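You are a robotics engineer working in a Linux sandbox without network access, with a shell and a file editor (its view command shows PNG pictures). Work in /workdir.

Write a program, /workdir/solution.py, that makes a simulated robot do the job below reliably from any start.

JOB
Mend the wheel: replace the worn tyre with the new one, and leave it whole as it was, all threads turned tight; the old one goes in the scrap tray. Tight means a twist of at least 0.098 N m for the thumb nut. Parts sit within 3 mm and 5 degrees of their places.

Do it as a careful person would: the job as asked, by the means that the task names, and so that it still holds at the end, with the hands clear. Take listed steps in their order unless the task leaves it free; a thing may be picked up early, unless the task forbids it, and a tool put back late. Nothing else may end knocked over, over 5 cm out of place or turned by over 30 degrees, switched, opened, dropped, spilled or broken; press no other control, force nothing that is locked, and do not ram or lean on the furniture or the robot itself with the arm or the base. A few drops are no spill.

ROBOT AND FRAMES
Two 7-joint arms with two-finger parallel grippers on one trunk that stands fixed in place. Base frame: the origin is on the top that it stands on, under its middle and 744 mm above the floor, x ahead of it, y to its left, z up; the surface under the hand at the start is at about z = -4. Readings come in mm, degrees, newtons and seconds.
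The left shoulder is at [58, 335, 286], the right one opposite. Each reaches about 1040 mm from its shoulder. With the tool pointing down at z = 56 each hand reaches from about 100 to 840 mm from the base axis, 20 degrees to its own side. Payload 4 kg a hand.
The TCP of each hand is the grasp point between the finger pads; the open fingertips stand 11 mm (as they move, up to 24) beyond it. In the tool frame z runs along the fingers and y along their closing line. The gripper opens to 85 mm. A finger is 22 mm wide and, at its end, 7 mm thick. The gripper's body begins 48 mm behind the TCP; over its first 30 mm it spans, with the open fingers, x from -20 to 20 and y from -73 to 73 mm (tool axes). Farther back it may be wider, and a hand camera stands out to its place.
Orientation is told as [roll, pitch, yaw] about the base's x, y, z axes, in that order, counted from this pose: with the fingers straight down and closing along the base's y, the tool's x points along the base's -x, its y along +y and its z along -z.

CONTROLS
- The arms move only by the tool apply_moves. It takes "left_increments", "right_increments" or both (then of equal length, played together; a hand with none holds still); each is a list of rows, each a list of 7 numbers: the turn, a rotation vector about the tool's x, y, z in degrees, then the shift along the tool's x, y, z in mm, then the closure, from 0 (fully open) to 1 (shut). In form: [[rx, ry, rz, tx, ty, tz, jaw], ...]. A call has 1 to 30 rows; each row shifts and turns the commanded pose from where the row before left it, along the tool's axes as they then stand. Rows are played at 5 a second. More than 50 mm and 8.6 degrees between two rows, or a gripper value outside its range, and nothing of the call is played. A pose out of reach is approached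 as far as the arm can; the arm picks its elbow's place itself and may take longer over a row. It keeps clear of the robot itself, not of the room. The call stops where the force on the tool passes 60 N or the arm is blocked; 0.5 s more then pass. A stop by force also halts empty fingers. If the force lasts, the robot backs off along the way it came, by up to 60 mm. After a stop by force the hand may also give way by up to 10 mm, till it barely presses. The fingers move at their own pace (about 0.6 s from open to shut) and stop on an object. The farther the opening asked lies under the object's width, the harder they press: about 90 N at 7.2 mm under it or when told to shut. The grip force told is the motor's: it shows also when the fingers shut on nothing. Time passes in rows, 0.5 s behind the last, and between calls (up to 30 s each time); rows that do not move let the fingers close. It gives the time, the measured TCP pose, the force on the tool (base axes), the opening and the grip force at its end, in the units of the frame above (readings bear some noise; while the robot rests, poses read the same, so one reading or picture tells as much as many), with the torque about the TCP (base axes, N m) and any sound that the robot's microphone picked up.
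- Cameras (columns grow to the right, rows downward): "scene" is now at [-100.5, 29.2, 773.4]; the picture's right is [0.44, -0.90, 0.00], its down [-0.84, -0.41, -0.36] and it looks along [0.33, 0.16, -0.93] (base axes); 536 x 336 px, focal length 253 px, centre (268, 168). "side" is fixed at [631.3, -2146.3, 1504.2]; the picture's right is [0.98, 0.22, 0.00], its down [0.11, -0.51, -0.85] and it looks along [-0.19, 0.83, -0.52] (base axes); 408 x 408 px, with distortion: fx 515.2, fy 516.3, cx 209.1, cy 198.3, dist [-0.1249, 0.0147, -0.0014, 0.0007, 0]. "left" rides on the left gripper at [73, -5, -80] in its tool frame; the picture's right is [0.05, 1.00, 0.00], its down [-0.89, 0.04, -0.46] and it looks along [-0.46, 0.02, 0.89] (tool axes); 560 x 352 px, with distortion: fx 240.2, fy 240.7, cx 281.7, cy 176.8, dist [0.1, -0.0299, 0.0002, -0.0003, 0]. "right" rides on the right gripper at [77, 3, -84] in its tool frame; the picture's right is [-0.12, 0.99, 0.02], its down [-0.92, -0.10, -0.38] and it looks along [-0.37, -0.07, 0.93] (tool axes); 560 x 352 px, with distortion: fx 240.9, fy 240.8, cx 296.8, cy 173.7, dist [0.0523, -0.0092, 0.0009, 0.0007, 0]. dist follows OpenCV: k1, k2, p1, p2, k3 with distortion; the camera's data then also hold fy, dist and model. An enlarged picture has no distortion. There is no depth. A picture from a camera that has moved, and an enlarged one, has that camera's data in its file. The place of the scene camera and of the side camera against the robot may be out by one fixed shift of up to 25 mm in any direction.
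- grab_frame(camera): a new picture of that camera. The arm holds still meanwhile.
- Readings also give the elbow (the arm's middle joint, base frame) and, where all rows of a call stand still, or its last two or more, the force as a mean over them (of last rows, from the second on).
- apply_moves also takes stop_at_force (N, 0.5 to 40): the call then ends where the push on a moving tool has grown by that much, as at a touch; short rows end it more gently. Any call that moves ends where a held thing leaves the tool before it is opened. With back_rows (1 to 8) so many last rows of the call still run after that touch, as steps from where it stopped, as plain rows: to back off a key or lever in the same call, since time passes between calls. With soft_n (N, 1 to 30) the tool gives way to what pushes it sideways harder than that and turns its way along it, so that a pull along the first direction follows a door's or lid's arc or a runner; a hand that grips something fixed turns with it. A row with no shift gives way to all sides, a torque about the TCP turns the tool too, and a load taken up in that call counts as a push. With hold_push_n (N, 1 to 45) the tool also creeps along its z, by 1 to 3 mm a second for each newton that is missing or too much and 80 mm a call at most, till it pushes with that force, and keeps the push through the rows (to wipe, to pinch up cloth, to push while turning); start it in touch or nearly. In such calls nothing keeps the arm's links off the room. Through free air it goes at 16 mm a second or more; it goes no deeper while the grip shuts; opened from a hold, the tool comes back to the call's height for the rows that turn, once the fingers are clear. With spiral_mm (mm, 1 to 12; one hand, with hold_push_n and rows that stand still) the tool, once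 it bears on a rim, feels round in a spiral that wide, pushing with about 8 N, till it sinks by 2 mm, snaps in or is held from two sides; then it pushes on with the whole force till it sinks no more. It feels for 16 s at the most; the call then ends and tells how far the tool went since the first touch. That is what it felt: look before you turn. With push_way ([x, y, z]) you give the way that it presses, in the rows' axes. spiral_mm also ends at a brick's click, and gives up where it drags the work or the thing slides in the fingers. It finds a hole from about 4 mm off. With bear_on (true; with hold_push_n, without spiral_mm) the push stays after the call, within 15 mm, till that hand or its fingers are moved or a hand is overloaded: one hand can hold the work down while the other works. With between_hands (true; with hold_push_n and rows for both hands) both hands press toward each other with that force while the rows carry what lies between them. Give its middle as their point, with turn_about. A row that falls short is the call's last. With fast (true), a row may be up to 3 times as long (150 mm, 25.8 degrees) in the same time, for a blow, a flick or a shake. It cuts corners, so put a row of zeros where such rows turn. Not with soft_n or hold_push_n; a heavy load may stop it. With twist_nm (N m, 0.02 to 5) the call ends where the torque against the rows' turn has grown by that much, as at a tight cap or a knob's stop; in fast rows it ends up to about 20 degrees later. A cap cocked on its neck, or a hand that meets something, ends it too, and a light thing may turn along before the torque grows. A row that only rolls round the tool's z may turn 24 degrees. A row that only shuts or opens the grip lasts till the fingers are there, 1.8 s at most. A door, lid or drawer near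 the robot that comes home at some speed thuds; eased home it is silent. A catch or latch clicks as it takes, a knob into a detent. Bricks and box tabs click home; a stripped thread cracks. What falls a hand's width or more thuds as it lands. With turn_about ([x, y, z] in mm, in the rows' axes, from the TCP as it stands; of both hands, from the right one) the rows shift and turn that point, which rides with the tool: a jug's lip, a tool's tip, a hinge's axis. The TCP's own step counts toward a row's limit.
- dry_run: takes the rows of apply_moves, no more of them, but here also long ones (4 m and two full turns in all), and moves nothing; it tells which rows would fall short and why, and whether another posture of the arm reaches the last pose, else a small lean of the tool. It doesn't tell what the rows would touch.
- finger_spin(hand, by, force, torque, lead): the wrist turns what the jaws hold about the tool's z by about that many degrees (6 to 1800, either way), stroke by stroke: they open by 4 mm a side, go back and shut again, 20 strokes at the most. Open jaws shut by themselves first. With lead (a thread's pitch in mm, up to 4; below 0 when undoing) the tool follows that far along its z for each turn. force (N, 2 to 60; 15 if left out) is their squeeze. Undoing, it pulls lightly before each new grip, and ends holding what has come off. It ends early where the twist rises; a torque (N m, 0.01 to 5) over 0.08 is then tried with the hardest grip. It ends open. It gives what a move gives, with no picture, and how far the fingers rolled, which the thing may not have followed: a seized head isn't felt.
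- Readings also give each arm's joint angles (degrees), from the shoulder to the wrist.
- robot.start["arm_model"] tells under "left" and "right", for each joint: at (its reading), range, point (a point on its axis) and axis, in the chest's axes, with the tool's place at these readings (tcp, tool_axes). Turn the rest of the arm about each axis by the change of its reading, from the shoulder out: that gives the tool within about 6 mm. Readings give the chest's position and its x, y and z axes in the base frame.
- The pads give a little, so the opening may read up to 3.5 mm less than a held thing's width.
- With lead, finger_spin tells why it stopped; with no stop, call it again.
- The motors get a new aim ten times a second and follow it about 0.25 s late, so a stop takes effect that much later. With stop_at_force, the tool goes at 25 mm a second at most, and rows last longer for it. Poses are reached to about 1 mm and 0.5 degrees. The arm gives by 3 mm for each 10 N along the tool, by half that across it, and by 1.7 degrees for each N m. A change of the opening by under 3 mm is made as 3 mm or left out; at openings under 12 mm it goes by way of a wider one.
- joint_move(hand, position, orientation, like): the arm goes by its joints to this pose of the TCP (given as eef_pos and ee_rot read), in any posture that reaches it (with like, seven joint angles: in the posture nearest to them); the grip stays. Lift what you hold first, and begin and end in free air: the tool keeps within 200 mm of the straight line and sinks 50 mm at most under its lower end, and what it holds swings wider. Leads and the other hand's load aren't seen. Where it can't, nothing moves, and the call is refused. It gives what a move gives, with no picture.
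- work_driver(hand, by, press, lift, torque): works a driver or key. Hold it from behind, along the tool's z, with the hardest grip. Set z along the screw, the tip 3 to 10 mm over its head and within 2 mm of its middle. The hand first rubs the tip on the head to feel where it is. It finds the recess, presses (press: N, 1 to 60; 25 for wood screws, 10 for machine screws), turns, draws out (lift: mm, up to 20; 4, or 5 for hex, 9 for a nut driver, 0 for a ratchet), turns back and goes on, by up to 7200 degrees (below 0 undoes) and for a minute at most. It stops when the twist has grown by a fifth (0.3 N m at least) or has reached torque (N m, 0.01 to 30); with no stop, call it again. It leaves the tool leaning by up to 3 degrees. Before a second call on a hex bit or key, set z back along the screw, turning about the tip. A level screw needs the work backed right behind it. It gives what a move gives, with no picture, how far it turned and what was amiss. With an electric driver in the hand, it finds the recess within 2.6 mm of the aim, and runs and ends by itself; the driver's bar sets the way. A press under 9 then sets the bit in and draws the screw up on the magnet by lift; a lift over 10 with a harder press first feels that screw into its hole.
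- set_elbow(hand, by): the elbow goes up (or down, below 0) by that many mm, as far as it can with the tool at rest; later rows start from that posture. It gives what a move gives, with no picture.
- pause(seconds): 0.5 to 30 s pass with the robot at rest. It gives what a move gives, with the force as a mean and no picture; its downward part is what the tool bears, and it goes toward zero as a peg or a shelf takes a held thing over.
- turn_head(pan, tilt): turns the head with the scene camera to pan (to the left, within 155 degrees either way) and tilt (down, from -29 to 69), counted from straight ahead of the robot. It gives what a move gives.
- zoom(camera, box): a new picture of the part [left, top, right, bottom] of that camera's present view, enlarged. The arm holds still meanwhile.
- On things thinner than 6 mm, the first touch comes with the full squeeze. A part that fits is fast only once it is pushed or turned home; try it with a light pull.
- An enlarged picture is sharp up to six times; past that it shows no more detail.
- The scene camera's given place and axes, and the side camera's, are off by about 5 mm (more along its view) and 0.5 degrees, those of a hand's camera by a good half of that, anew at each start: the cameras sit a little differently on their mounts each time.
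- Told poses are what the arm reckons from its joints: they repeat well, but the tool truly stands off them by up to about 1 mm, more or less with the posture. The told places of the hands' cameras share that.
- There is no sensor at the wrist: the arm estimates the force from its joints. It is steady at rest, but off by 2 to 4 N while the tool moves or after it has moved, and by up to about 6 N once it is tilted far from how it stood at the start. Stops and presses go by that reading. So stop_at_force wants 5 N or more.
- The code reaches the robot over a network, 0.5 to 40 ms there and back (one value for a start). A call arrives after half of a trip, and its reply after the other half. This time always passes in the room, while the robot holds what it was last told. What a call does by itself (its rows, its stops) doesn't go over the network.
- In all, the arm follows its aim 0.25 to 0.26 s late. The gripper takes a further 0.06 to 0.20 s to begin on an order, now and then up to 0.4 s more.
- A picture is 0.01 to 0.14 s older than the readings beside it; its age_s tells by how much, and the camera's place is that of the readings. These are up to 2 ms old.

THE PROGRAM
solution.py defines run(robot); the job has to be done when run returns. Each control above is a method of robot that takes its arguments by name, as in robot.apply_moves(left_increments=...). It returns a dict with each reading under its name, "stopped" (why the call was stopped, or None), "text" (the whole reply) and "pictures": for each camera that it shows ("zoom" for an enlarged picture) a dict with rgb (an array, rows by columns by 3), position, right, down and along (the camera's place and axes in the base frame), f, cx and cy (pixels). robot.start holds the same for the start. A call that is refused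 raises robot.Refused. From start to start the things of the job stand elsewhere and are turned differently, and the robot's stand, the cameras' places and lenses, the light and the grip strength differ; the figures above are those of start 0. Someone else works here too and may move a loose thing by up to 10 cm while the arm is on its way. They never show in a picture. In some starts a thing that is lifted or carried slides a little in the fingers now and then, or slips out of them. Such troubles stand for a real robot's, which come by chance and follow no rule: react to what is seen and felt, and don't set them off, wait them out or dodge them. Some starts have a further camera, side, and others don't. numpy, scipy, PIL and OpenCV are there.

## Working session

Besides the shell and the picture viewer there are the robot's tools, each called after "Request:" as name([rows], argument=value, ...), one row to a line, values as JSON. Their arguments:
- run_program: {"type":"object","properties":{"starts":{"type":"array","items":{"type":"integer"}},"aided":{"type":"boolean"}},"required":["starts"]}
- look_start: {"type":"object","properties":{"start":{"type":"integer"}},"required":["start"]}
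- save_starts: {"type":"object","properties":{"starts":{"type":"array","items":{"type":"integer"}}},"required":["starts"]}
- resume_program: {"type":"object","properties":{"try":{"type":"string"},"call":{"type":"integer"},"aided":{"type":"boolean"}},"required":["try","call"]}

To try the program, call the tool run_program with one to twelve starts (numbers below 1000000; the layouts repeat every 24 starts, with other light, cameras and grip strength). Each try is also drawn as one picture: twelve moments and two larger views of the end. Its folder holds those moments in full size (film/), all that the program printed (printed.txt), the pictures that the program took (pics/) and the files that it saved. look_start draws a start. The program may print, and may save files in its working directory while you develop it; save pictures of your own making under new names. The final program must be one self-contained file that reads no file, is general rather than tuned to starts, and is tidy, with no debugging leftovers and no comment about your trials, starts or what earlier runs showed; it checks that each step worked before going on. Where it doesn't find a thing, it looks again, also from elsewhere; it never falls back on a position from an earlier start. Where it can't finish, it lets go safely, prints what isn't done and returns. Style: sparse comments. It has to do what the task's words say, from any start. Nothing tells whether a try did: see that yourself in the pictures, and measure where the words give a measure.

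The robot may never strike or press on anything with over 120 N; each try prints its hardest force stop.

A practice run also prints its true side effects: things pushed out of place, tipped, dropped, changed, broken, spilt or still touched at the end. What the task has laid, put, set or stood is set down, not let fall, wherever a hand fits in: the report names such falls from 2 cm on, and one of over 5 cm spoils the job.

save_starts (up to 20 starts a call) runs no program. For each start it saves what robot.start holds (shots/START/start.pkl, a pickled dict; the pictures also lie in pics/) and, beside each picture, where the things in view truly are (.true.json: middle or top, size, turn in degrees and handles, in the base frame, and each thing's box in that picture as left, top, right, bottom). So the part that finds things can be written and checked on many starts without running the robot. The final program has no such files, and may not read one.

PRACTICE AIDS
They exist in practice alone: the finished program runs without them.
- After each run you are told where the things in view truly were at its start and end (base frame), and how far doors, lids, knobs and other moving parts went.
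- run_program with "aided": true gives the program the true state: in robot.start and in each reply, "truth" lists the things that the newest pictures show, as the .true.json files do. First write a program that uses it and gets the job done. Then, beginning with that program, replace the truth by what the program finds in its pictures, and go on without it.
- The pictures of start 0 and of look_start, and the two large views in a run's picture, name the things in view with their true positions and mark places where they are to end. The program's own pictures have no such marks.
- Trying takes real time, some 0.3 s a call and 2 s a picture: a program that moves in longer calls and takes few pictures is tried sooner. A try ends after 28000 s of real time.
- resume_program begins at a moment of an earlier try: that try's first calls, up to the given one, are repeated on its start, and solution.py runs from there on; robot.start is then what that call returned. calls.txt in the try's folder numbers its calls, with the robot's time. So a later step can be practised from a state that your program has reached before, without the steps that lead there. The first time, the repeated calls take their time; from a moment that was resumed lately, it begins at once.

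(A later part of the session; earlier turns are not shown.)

```bash
cd /workdir && cat build.sh resume.sh lg.sh ed.py devlib.py t10.py t12.py; ls; ls -d runs/* 2>/dev/null | tail -30
```

```text
#!/bin/bash
# ./build.sh [extra.py]  -> dev build ; ./build.sh final -> stripped build
cd /workdir
if [ "$1" = final ]; then cat src/*.py | grep -v '# dev$' > solution.py; else cat src/*.py $1 > solution.py; fi
python3 -c "import ast;ast.parse(open('solution.py').read())"
#!/bin/bash
# resume.sh RUN_startS STEP : builds a solution.py that goes on from that step; prints the call number
cd /workdir; f=runs/$1/state$(printf %02d $2).pkl.gz
echo "RESUME = '$(base64 -w0 $f)'" > /tmp/resume.py; ./build.sh /tmp/resume.py
python3 -c "import gzip,pickle;print('call',pickle.load(gzip.open('$f'))[1])"
#!/bin/bash
# lg.sh RUN[_startS] [all]   events only, or all calls
for d in /workdir/runs/$(printf %03d ${1%%_*})_start${2:-*}; do echo "== ${d##*/}"
if [ -z "$3" ]; then grep -v '^   \. .*off [0-9]*\( fingers rolled.*strokes: [0-9]*\| stops so far: [0-9]*\)*$' $d/log.txt; else cat $d/log.txt; fi | sed -e 's/play<//; s/  */ /g; s/\[ /[/g; s/\.\([] ]\)/\1/g; s/ stops so far: [0-9]*//; s/hand out of reach, approached as far as the arm can/OOR/; s/stopped in row \([0-9]*\) ([a-z]* hand)/@\1/' | sed "${Q:-s/ q \[[^]]*\] off [0-9]*//}; s/<<genexpr>//" | cut -c1-${W:-200}; done
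def edit(p,*pairs):
    import glob
    p=glob.glob(f'/workdir/src/{p}_*.py')[0];s=open(p).read()
    for a,b in zip(pairs[::2],pairs[1::2]):
        assert s.count(a)==1,(p,s.count(a),a)
        s=s.replace(a,b)
    open(p,'w').write(s)
def func(p,name,text):
    "replaces a whole function or method"
    import glob,re
    p=glob.glob(f'/workdir/src/{p}_*.py')[0];L=open(p).read().split('\n')
    i=[k for k,l in enumerate(L) if re.match(r' *(def|class) '+name+r'[(:]',l)];assert len(i)==1,(name,i);i=i[0]
    ind=len(L[i])-len(L[i].lstrip());j=i+1
    while j<len(L) and (not L[j].strip() or len(L[j])-len(L[j].lstrip())>ind): j+=1
    while not L[j-1].strip(): j-=1
    new=text.strip('\n').split('\n') if text else []
    if not text: i-=1+(ind==0)
    open(p,'w').write('\n'.join(L[:i]+new+L[j:]))
import glob,json,os,sys,pickle
import numpy as np
from PIL import Image
np.set_printoptions(precision=2,suppress=True,linewidth=170)
for _f in sorted(glob.glob('/workdir/src/*.py')):
    exec(compile(open(_f).read(),_f,'exec'))
from mont import mont
def load(f):
    p=json.load(open(f[:-3]+'json'));p['rgb']=np.array(Image.open(f).convert('RGB'));return p
def pics(run,pat='*'):
    return sorted(glob.glob(f'/workdir/runs/{run:03d}_*/pics/{pat}.png'),key=lambda f:(int(os.path.basename(f).split('_')[0]),f))
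def draw(v,pts,k=2,col=(0,255,0),im=None):
    if im is None: im=cv2.resize(v.rgb.astype(np.uint8),None,fx=k,fy=k,interpolation=cv2.INTER_CUBIC)
    for u in v.project(pts).reshape(-1,2):
        x,y=np.round((u+.5)*k-.5).astype(int)
        if 0<=x<im.shape[1] and 0<=y<im.shape[0]: im[y,x]=col
    return im
SHOTS=sorted(int(os.path.basename(d)) for d in glob.glob('/workdir/shots/*'))
from ov import things
def start(s): return pickle.load(open(f'/workdir/shots/{s}/start.pkl','rb'))
def log(*a):
    with np.printoptions(precision=1, suppress=True, linewidth=200):
        if VERBOSE: print(*[round(float(x), 2) if isinstance(x, (float, np.floating)) else x for x in a])
def log_reply(a): pass
VERBOSE=False
def undump(f):
    d=pickle.load(open(f,'rb'))
    for k,v in d.items():
        if isinstance(v,tuple) and v[0] in('View','Pose'):
            o=object.__new__(globals()[v[0]]);o.__dict__.update(v[1]);d[k]=o
            if v[0]=='View': o.rgb=cv2.imdecode(o.rgb,1).astype(np.float32);o.open=cv2.imdecode(o.open,0)
    if 'shape' in d: o=object.__new__(Shape);o.__dict__.update(d['shape']);d['shape']=o
    return d
def overlay(v,sh,p,label=''):
    im=v.rgb.astype(np.uint8).copy();im[v.open==0]//=2
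    pts,px,n,_=outline(v,sh,p)
    if len(pts):
        o,f=nearest_edges(v,px,n,3)
        for u,ok in zip(px,f&(abs(o)<1)): cv2.circle(im,tuple(np.round(u).astype(int).tolist()),1,(0,255,0) if ok else (255,0,255),-1)
    cv2.putText(im,f'{label} {p.support:.2f}',(4,16),0,.5,(255,255,0),1);return Image.fromarray(im)
class Still:
    "a robot that only hands out a saved picture"
    class Refused(Exception): pass
    def grab_frame(s,camera): return {'pictures':{camera:s.picture}}
def revive(run,step):
    rb=Still();return load_state(rb,f'/workdir/runs/{run}/state{step:02d}.pkl.gz')[0]
"planning only: a kinematic robot and true vision, on the layouts of the saved shots"
from devlib import *
import time,traceback
class Kin:
    class Refused(Exception): pass
    def __init__(s,st): s.start=st;s.r=dict(st,stopped=None,text='');s.held={}
    def apply_moves(s,**k):
        side='left' if 'left_increments' in k else 'right';r=s.r=dict(s.r)
        p=np.array(r[side+'_eef_pos']);A=Rotation.from_euler('xyz',r[side+'_ee_rot'],degrees=True).as_matrix()@TOOL_DOWN
        for row in k[side+'_increments']: p,A=p+A@row[3:6],A@turn(row[:3])
        r[side+'_eef_pos']=p;r[side+'_ee_rot']=Rotation.from_matrix(A@TOOL_DOWN).as_euler('xyz',degrees=True)
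        r[side+'_opening']=85*(1-row[6]);r[side+'_gripper_force']=50;r[side+'_joint angles']=posture(side,p,A)[0];r['t']+=.2*len(k[side+'_increments'])+.5
        return r
    def __getattr__(s,n): return lambda **k:s.r
Arm.holds=lambda s,w:True
class Plan(Repair):
    def face(s,p): return s.overviews[3]
    def hand_view(s,*a): return None
    def spot(s,t,*a): return True
    def examine(s,arm,t,pose,*a): return Pose(pose.at,pose.axes,1)
    def check_grasp(s,*a): return True
    def on_wheel(s,t): return False
    def let_go(s,arm,t,z): arm.release(gape(t));arm.move(at_height(arm.aim,z))
    def probe(s,arm,z,force=9,step=3): arm.move(at_height(arm.aim,z+5*(force==7)))
slow=[];_route=Space.route
def route(*a):
    t=time.time();r=_route(*a);slow.append((round(time.time()-t,1),round(float(a[0].path_room(r))) if r is not None else -99));return r
Space.route=route
def trial(path,seed):
    s=int(path.split('start')[1].split('/')[0]);slow.clear()
    rb=Kin(start(s%24));r,_=load_state(rb,path);r.__class__=Plan
    for a in r.arms: rb.r.update({a.side+'_eef_pos':a.tcp,a.side+'_ee_rot':Rotation.from_matrix(a.axes@TOOL_DOWN).as_euler('xyz',degrees=True)});a.reply=rb.r
    fresh=Repair(rb)
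    for o,n in [(r,fresh)]+list(zip(r.arms+r.things,fresh.arms+fresh.things)):
        for k,v in n.__dict__.items(): o.__dict__.setdefault(k,v)
    rng=np.random.default_rng(seed);moved=''
    if seed:
        t=(r.new,r.tray)[seed%3==0]
        for _ in range(200):
            at=t.pose.at+heading(rng.uniform(0,360))*rng.uniform(50,100);rad=min(t.shape.radius,100)
            if r.bench.margin(at)>rad and all(b.distance(at+UP)>rad+5 for b in MAST[:1]+COLUMNS+r.fixtures+r.wheel_bodies()+[o.body() for o in r.loose([t])]): t.pose.at=at;moved=f'{t.name}{at[:2].round()}';break
    notes=[];t0=time.time()
    def lg(*a):
        if a[0]=='TROUBLE': notes.append(str(a[1]))
        if a[0]=='hold' and 'tyre' in a[1]: notes.append(f'{a[1][0]}:{a[2][0]}{a[3]:.0f}')
        if VERBOSE: print(*a)
    globals()['log']=lg;import devlib;devlib.log=lg
    try:
        for t in (r.cap,r.nut,r.spacer,r.rim): r.shift(t,r.lay_aside)
        r.shift(r.worn,r.scrap)
        for t in (r.new,r.rim,r.spacer,r.nut,r.cap): r.shift(t,r.mount)
        r.rest(r.fitter);res='ok'
    except Stuck as e: res='FAIL '+str(e)
    print(s,seed,moved,res,round(time.time()-t0),'s; slowest',max(slow)[0],'tight',sorted(x[1] for x in slow)[:2],*notes[:7],flush=True)
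Plan.unscrew=lambda s:s.pick(s.nut,s.fitter,0.0,planned_grasp(s.nut,0,1))
if __name__=='__main__':
    VERBOSE=os.environ.get('V')
    for s in sys.argv[2:]:
        f=sorted(glob.glob(f'runs/*_start{s}/state01.pkl.gz'))
        for seed in sys.argv[1].split(','):
            if f: trial(f[-1],int(seed))
from devlib import *
import time
Drum.bore=-np.inf
def dump(*a,**k): pass
import devlib;devlib.dump=dump;devlib.VERBOSE=True
r=revive('018_start10',6);arm=r.arms[0];arm.opening=38.5
r.robot.picture=load('runs/018_start10/pics/337_left.png');v=r.hand_view(arm)
t=time.time();r.spot_fallen(r.new,v,np.array([208,200,0.]),130);print(time.time()-t,r.new.pose.place(UP*12),r.new.pose.tilt())
ims=[overlay(v,r.new.shape,r.new.pose)]
for th in (r.cap,r.nut):
    at=th.pose.at;t=time.time();r.spot_fallen(th,v,at+(20,50,0),130);print(time.time()-t,th.pose.at-at,th.pose.tilt());ims.append(overlay(v,th.shape,th.pose))
mont(ims,'m.png',3,.8)
build.sh
cal2.npy
dev
devlib.py
ed.py
geo.py
geo2.py
geo3.py
kin.py
lg.sh
log.txt
m.png
mont.py
ov.py
ov0.png
ov1.png
pics
resume.sh
runs
shots
show.py
solution.py
src
start0
t1.py
t10.py
t11.py
t12.py
t2.py
t3.py
t4.py
t5.py
t6.py
t7.py
t8.py
t9.py
runs/014_start7
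runs/015_start38
runs/015_start7
runs/016_start2
runs/017_start0
runs/017_start13
runs/017_start17
runs/017_start2
runs/018_start0
runs/018_start1
runs/018_start10
runs/018_start11
runs/018_start12
runs/018_start3
runs/018_start4
runs/018_start5
runs/018_start6
runs/018_start7
runs/018_start8
runs/018_start9
runs/019_start8
runs/020_start8
runs/021_start32
runs/021_start56
runs/021_start8
runs/022_start32
runs/022_start56
runs/022_start8
runs/023_start12
runs/023_start7
```

```bash
cd /workdir && W=170 ./lg.sh 18 8 | grep -n -i "STEP\|worn\|TROUBLE" | head -30; cat runs/018_start8/printed.txt | tail; W=170 ./lg.sh 23 7 all | tail -40
```

```text
2:STEP find the wheel, the new tyre and the tray call 0 real 0
29:STEP pull off the axle cap call 53 real 79
39:STEP undo the thumb nut call 75 real 106
51:STEP take off the spacer call 172 real 386
61:STEP take off the outer rim call 197 real 418
71:STEP put the worn tyre in the scrap tray call 220 real 466
72:hold worn tyre right 0.0 [0 -58.5 35.5]
75:examine worn tyre [-0.4 1 0 ] 0.85 ERR[-0.7 0.4 0.2] tilt 0.0/0
79:grasp worn tyre [0.4 0.7 0 ] 0.85 [0.4 0.5 0 ] 0.83 ERR[-0.1 0.9 -0.2] tilt 1.0/0
82:set down worn tyre [0.5 0.7 0 ]
83:examine worn tyre [4.4 -1.3 0 ] 0.26 ERR[13.4 5.1 -75.6] tilt 0.7/1
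84:STEP fit the new tyre call 249 real 502
95:STEP refit the outer rim call 277 real 540
106:STEP refit the spacer call 307 real 592
117:STEP refit the thumb nut call 334 real 621
129:STEP tighten the thumb nut call 365 real 646
134:STEP refit the axle cap call 427 real 866
145:STEP press the axle cap home call 452 real 886
The wheel is mended and the worn tyre is in the scrap tray.
  692 l 514.6 jaws<run [308.6 -286.7 38.5] 50 F [0.6 -0.7 -0.9] op 38.1 0.4
  693 l 515.5 move<run [316.4 -274.2 38.3] 65 F [-0.5 -0.7 -0.6] op 38.1 0.1
  694 l 516.2 move<run [316.5 -273.3 30.5] 64 F [-0.8 -1.5 -0.7] op 38.1 0.0
  695 l 517.3 jaws<run [316.5 -273.1 30.7] 65 F [-0.4 -0.6 -1.6] op 24.8 93.8
  696 l 518.0 move<run [317.2 -274 37.7] 64 F [-1.2 -0.1 -2.2] op 24.8 93.5
  697 l 518.8 move<run [317 -274.6 30.9] 64 F [-0.9 -1 -1.7] op 24.8 93.6
  698 l 519.7 jaws<run [317 -274.5 30.9] 65 F [-0.9 -1 -1.3] op 34.3 0.0
  699 l 520.4 move<run [316.8 -274.4 38.1] 64 F [-0.5 -0.3 -0.3] op 34.3 0.0
  702 l 521.7 jaws<run [316.8 -274.4 38 ] 64 F [-0.5 -0.4 -0.1] op 37.7 0.1
  703 l 522.6 move<run [311.3 -285.1 37.9] 53 F [-0.3 -0.8 -0.3] op 37.7 0.0
  704 l 523.3 move<run [310.7 -285.1 30.3] 53 F [0.2 -1.3 -0.9] op 37.7 0.1
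  705 l 524.5 jaws<run [310.6 -285 30.5] 53 F [0.3 -1.4 -1 ] op 24.5 45.3
  706 l 525.3 move<run [310.4 -285.3 38 ] 53 F [1 -1.7 -2.1] op 24.5 44.8
  707 l 526.0 move<run [310.7 -285.2 30.8] 53 F [0.1 -1.2 -1.6] op 24.5 44.8
  708 l 527.2 jaws<run [310.7 -285.2 30.8] 53 F [0 -1 -0.6] op 34.7 0.0
  709 l 527.9 move<run [310.4 -285.4 38.9] 53 F [-0.1 -0.1 -0.7] op 34.7 0.2
  712 l 529.1 jaws<run [310.6 -285.4 38.7] 53 F [0 -0.1 -0.8] op 38.1 0.1
  713 l 529.9 move<run [308 -289.4 38.2] 48 F [-0.3 -0.6 -0.5] op 38.1 0.5
  714 l 530.6 move<run [306.8 -289.9 30.3] 48 F [0.8 -0.5 -0.6] op 37.7 0.0
  715 l 531.7 jaws<run [307.2 -288.9 30.5] 48 F [0.3 -0.3 -1.1] op 24.8 93.7
  716 l 532.6 move<run [307.6 -288.9 39 ] 48 F [-0.7 -0.7 -1.8] op 24.8 94.0
  717 l 533.3 move<run [308.2 -289.8 30.4] 48 F [-1 -1.2 -1.1] op 24.8 93.9
  718 l 534.2 jaws<run [307.5 -289 30.4] 48 F [-1.3 -0.2 -0.3] op 34.7 0.1
  719 l 534.9 move<run [307.3 -288.7 38.5] 48 F [-0.3 0 -0.5] op 34.7 0.0
  722 l 536.2 jaws<run [307.3 -288.7 38.5] 48 F [-0.3 0.1 -0.5] op 37.7 0.0
  723 l 537.1 move<run [312.8 -280.8 38.9] 58 F [-0.1 -1.4 -0.6] op 37.7 0.2
  724 l 537.9 move<run [312.6 -280.5 30.4] 58 F [0.5 -1 -1.2] op 37.7 0.1
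  725 l 539.0 jaws<run [312.8 -280.5 30.5] 58 F [0.8 0 -1.2] op 24.8 46.1
  726 l 539.7 move<run [312.6 -280.9 37.9] 58 F [-0.3 -0.3 -2.5] op 24.8 45.3
  727 l 540.4 move<run [313.1 -280.4 30.6] 58 F [-0.5 -0.2 -2.7] op 24.8 45.6
  728 l 541.5 jaws<run [313.1 -280.3 30.4] 58 F [-0.5 0.1 -2 ] op 35.4 0.0
  729 l 542.4 move<run [312.5 -280.9 38.5] 58 F [-0.5 -0.8 -1.4] op 35.4 0.1
  732 l 543.7 jaws<run [312.4 -281 38.4] 58 F [-0.5 -0.9 -1.4] op 38.1 0.0
  733 l 544.4 move<run [316.2 -274.7 38.1] 64 F [0.1 -1.2 -1 ] op 38.1 0.0
  734 l 545.1 move<run [315 -274.6 30 ] 64 F [0.3 -1.4 0.2] op 38.1 0.1
  735 l 546.2 jaws<run [315.8 -274.7 30.8] 64 F [-0.5 -1.7 0.2] op 24.8 93.3
  736 l 547.0 move<run [315.8 -273.7 38.2] 64 F [-0.8 -1.3 -2.2] op 24.8 93.6
  737 l 547.7 move<run [315.6 -274.6 30.7] 64 F [-0.5 -0.8 -0.1] op 24.8 93.8
  738 l 548.6 jaws<run [315.6 -274.6 30.6] 64 F [-0.6 -1 -0.5] op 34.7 0.1
  739 l 549.3 move<run [315.2 -274.3 38.4] 64 F [0 -0.6 -1 ] op 34.7 0.2
```

```bash
cd /workdir && W=170 ./lg.sh 18 9 | tail -50; ls dev
```

```text
  76 l 113.5 move<probe [200.8 -126.4 22.2] -140 F [-0.9 0.2 0.5] op 18.9 26.0 @5: TOUCH
set down axle cap [-0.2 -0.4 2.4]
STEP undo the thumb nut call 79 real 109
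route left [201 -126 138 -140 0] [88 -185 138 -210 0] [88 -185 138 -210 0]
nut height 63.97 0.72 ERR[0.8 0 1.2] tilt 0.0/0
  131 l 335.0 move<probe [88.1 -184 119.7] -120 F [0.2 4 1.8] op 29.6 18.2 @3: TOUCH
  132 l 336.5 move<probe [87.8 -186.3 125.2] -120 F [-1.1 0.7 3.2] op 24.8 0.1 @4: TOUCH
route left [88 -185 153 -120 0] [63 -185 153 -150 0] [63 -185 153 -150 0]
examine thumb nut [-0.2 0.2 0 ] 0.67 ERR[0.6 0.2 0.7] tilt 0.2/0
hold thumb nut left 0.0 [0 0 25.1]
route left [63 -185 153 -150 0] [88 -185 153 -135 0] [88 -185 136 -135 0]
examine thumb nut [-0.1 -0.1 0 ] 0.82 ERR[0.7 -0.1 0.7] tilt 0.0/0
  148 l 350.5 move<probe [87.7 -184.7 116.7] -135 F [-3.1 -0.4 -0.1] op 31.5 42.6 @4: TOUCH
TROUBLE the thumb nut does not come off
hold thumb nut left 0.0 [0 0 25.1]
route left [88 -184 147 -135 0] [88 -185 147 -135 0] [88 -185 136 -135 0]
examine thumb nut [-0.1 0.1 0 ] 0.78 ERR[0.6 0 0.7] tilt 0.0/0
  160 l 361.6 move<probe [87.5 -184.9 117.2] -135 F [-1.9 0.9 -0.2] op 31.5 42.8 @4: TOUCH
TROUBLE the thumb nut does not come off
hold thumb nut left 0.0 [0 0 25.1]
route left [87 -185 147 -135 0] [88 -185 147 -135 0] [88 -185 136 -135 0]
examine thumb nut [-0.3 -0.2 0 ] 0.78 ERR[0.3 -0.2 0.7] tilt 0.0/0
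  171 l 371.6 move<probe [87.2 -185.2 116.8] -135 F [-2 1 -0.7] op 31.5 42.6 @4: TOUCH
TROUBLE the thumb nut does not come off
hold thumb nut left 0.0 [0 0 25.1]
route left [87 -185 147 -135 0] [87 -185 147 -135 0] [87 -185 136 -135 0]
examine thumb nut [0 0.1 0 ] 0.77 ERR[0.3 -0.1 0.7] tilt 0.0/0
  183 l 383.3 move<probe [87.4 -185.2 116.1] -135 F [-1.5 0.2 -0.3] op 31.5 42.6 @4: TOUCH
TROUBLE the thumb nut does not come off
hold thumb nut left 0.0 [0 0 25.1]
route left [87 -185 146 -135 0] [87 -185 146 -135 0] [87 -185 136 -135 0]
examine thumb nut [0.1 0.2 0 ] 0.78 ERR[0.4 0.1 0.7] tilt 0.0/0
  194 l 393.1 move<probe [87.4 -185.1 117 ] -135 F [-0.9 0 0.1] op 31.5 42.8 @4: TOUCH
TROUBLE the thumb nut does not come off
hold thumb nut left 0.0 [0 0 25.1]
route left [87 -185 147 -135 0] [87 -185 147 -135 0] [87 -185 136 -135 0]
examine thumb nut [0.1 -0.1 0 ] 0.73 ERR[0.5 0 0.7] tilt 0.0/0
  205 l 403.0 move<probe [87.5 -185.2 116.8] -135 F [-1.6 -0.8 -1.5] op 31.5 42.3 @4: TOUCH
TROUBLE the thumb nut does not come off
hold thumb nut left 0.0 [0 0 25.1]
route left [88 -185 147 -135 0] [87 -185 147 -135 0] [87 -185 136 -135 0]
examine thumb nut [-0.1 0 0 ] 0.78 ERR[0.4 0.1 0.7] tilt 0.0/0
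  216 l 412.7 move<probe [87 -185.3 116.3] -135 F [-1.5 0.2 -0.1] op 31.5 42.3 @3: TOUCH
TROUBLE the thumb nut does not come off
hold thumb nut left 0.0 [0 0 25.1]
route left [87 -185 146 -135 0] [87 -185 146 -135 0] [87 -185 136 -135 0]
examine thumb nut [-0.2 0 0 ] 0.75 ERR[0.1 0.1 0.7] tilt 0.0/0
  227 l 422.6 move<probe [87.3 -185.2 117 ] -135 F [-0.8 -1.1 -0.9] op 31.5 42.5 @4: TOUCH
TROUBLE the thumb nut does not come off
route left [87 -185 161 -135 0] [440 330 161 -180 0] [440 330 339 -180 0]
e1.py
e10.py
e2.py
e3.py
e4.py
e5.py
e6.py
e7.py
e8.py
e9.py
x0.py
```

```bash
cd /workdir && grep -ho "heard: .*" runs/018*/log.txt | sed 's/[0-9.]\+/N/g' | sort | uniq -c; grep -h "examine worn" runs/018*/log.txt | cut -c1-110; grep -h "heard\|cap proud\|STEP press\|STEP refit the axle\|mount axle cap" runs/018_start6/log.txt | sed 's/ q \[[^]]*\] off [0-9]*//; s/  */ /g'
```

```text
     11 heard: pop
      1 heard: pop stopped in row N (right hand): TOUCH
      7 heard: snap
      1 heard: snap stopped in row N (right hand): TOUCH
examine worn tyre [ 0.3 -0.3  0. ] 0.81 ERR[ 0.4 -0.1 -0.3] tilt 0.0/0
examine worn tyre [-1.8  0.6  0. ] 0.91 ERR[ 0.3 -0.8 -0.2] tilt 0.4/0
examine worn tyre [0.5 1.5 0. ] 0.87 ERR[0.2 1.6 0.1] tilt 0.0/0
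examine worn tyre [ 0.6 -0.3  0. ] 0.92 ERR[ 0.6  1.6 -0.3] tilt 0.2/0
examine worn tyre [1.  0.1 0. ] 0.85 ERR[ 1.4 -0.4 -0.2] tilt 0.0/0
examine worn tyre [ 0.8 -1.2  0. ] 0.87 ERR[-1.1  0.4 -0.6] tilt 0.3/0
examine worn tyre [-0.5 -0.5  0. ] 0.84 ERR[-0.1 -0.3 -0.4] tilt 0.0/0
examine worn tyre [3.8 5.7 0. ] 0.83 ERR[-1.3  0.   0.2] tilt 0.3/0
examine worn tyre [0.6 3.  0. ] 0.81 ERR[ 0.1  2.8 -0.1] tilt 0.0/0
examine worn tyre [-1.2  0.6 -0. ] 0.91 ERR[1.3 2.3 0.8] tilt 0.4/0
examine worn tyre [ 1.2 -1.   0. ] 0.88 ERR[ 1.6 -0.8 -0.2] tilt 0.0/0
examine worn tyre [-1.6  0.8  0. ] 0.8 ERR[-1.5  0.   0.8] tilt 0.0/0
examine worn tyre [-0.4 -0.3  0. ] 0.92 ERR[0.  1.3 0.6] tilt 0.1/0
examine worn tyre [-0.  -0.2  0. ] 0.81 ERR[-0.5 -0.3 -0.3] tilt 0.0/0
examine worn tyre [2.1 1.1 0. ] 0.9 ERR[1.2 1.4 0.5] tilt 0.0/0
examine worn tyre [-0.8 -2.6  0. ] 0.89 ERR[0.2 0.1 0.2] tilt 0.1/0
examine worn tyre [-0.6 -0.1  0. ] 0.81 ERR[ 0.2 -0.6 -0.1] tilt 0.0/0
examine worn tyre [ 0.4 -0.1  0. ] 0.89 ERR[ 0.8 -0.3 -0.2] tilt 0.5/0
examine worn tyre [ 0.6 -0.2  0. ] 0.87 ERR[ 0.5 -0.4 -0.3] tilt 0.0/0
examine worn tyre [0.  0.1 0. ] 0.88 ERR[ 1.  -0.3 -0.2] tilt 0.3/0
examine worn tyre [-0.4  1.   0. ] 0.85 ERR[-0.7  0.4  0.2] tilt 0.0/0
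examine worn tyre [ 4.4 -1.3  0. ] 0.26 ERR[ 13.4   5.1 -75.6] tilt 0.7/1
 . 68 l 109.8 play<move<draw_off [165. -88.4 143.2] -113 F [-0.8 -0.1 -0.4] op 18.5 45.9 heard: pop
STEP refit the axle cap call 409 real 838
mount axle cap [-0.2 -0.6 -2.2]
 . 437 l 943.0 play<jaws<release [164.3 -89.2 119. ] -113 F [-1.4 -1.4 -1. ] op 29.1 0.0 heard: snap
STEP press the axle cap home call 439 real 869
cap proud 1.2
cap proud 1.2
```

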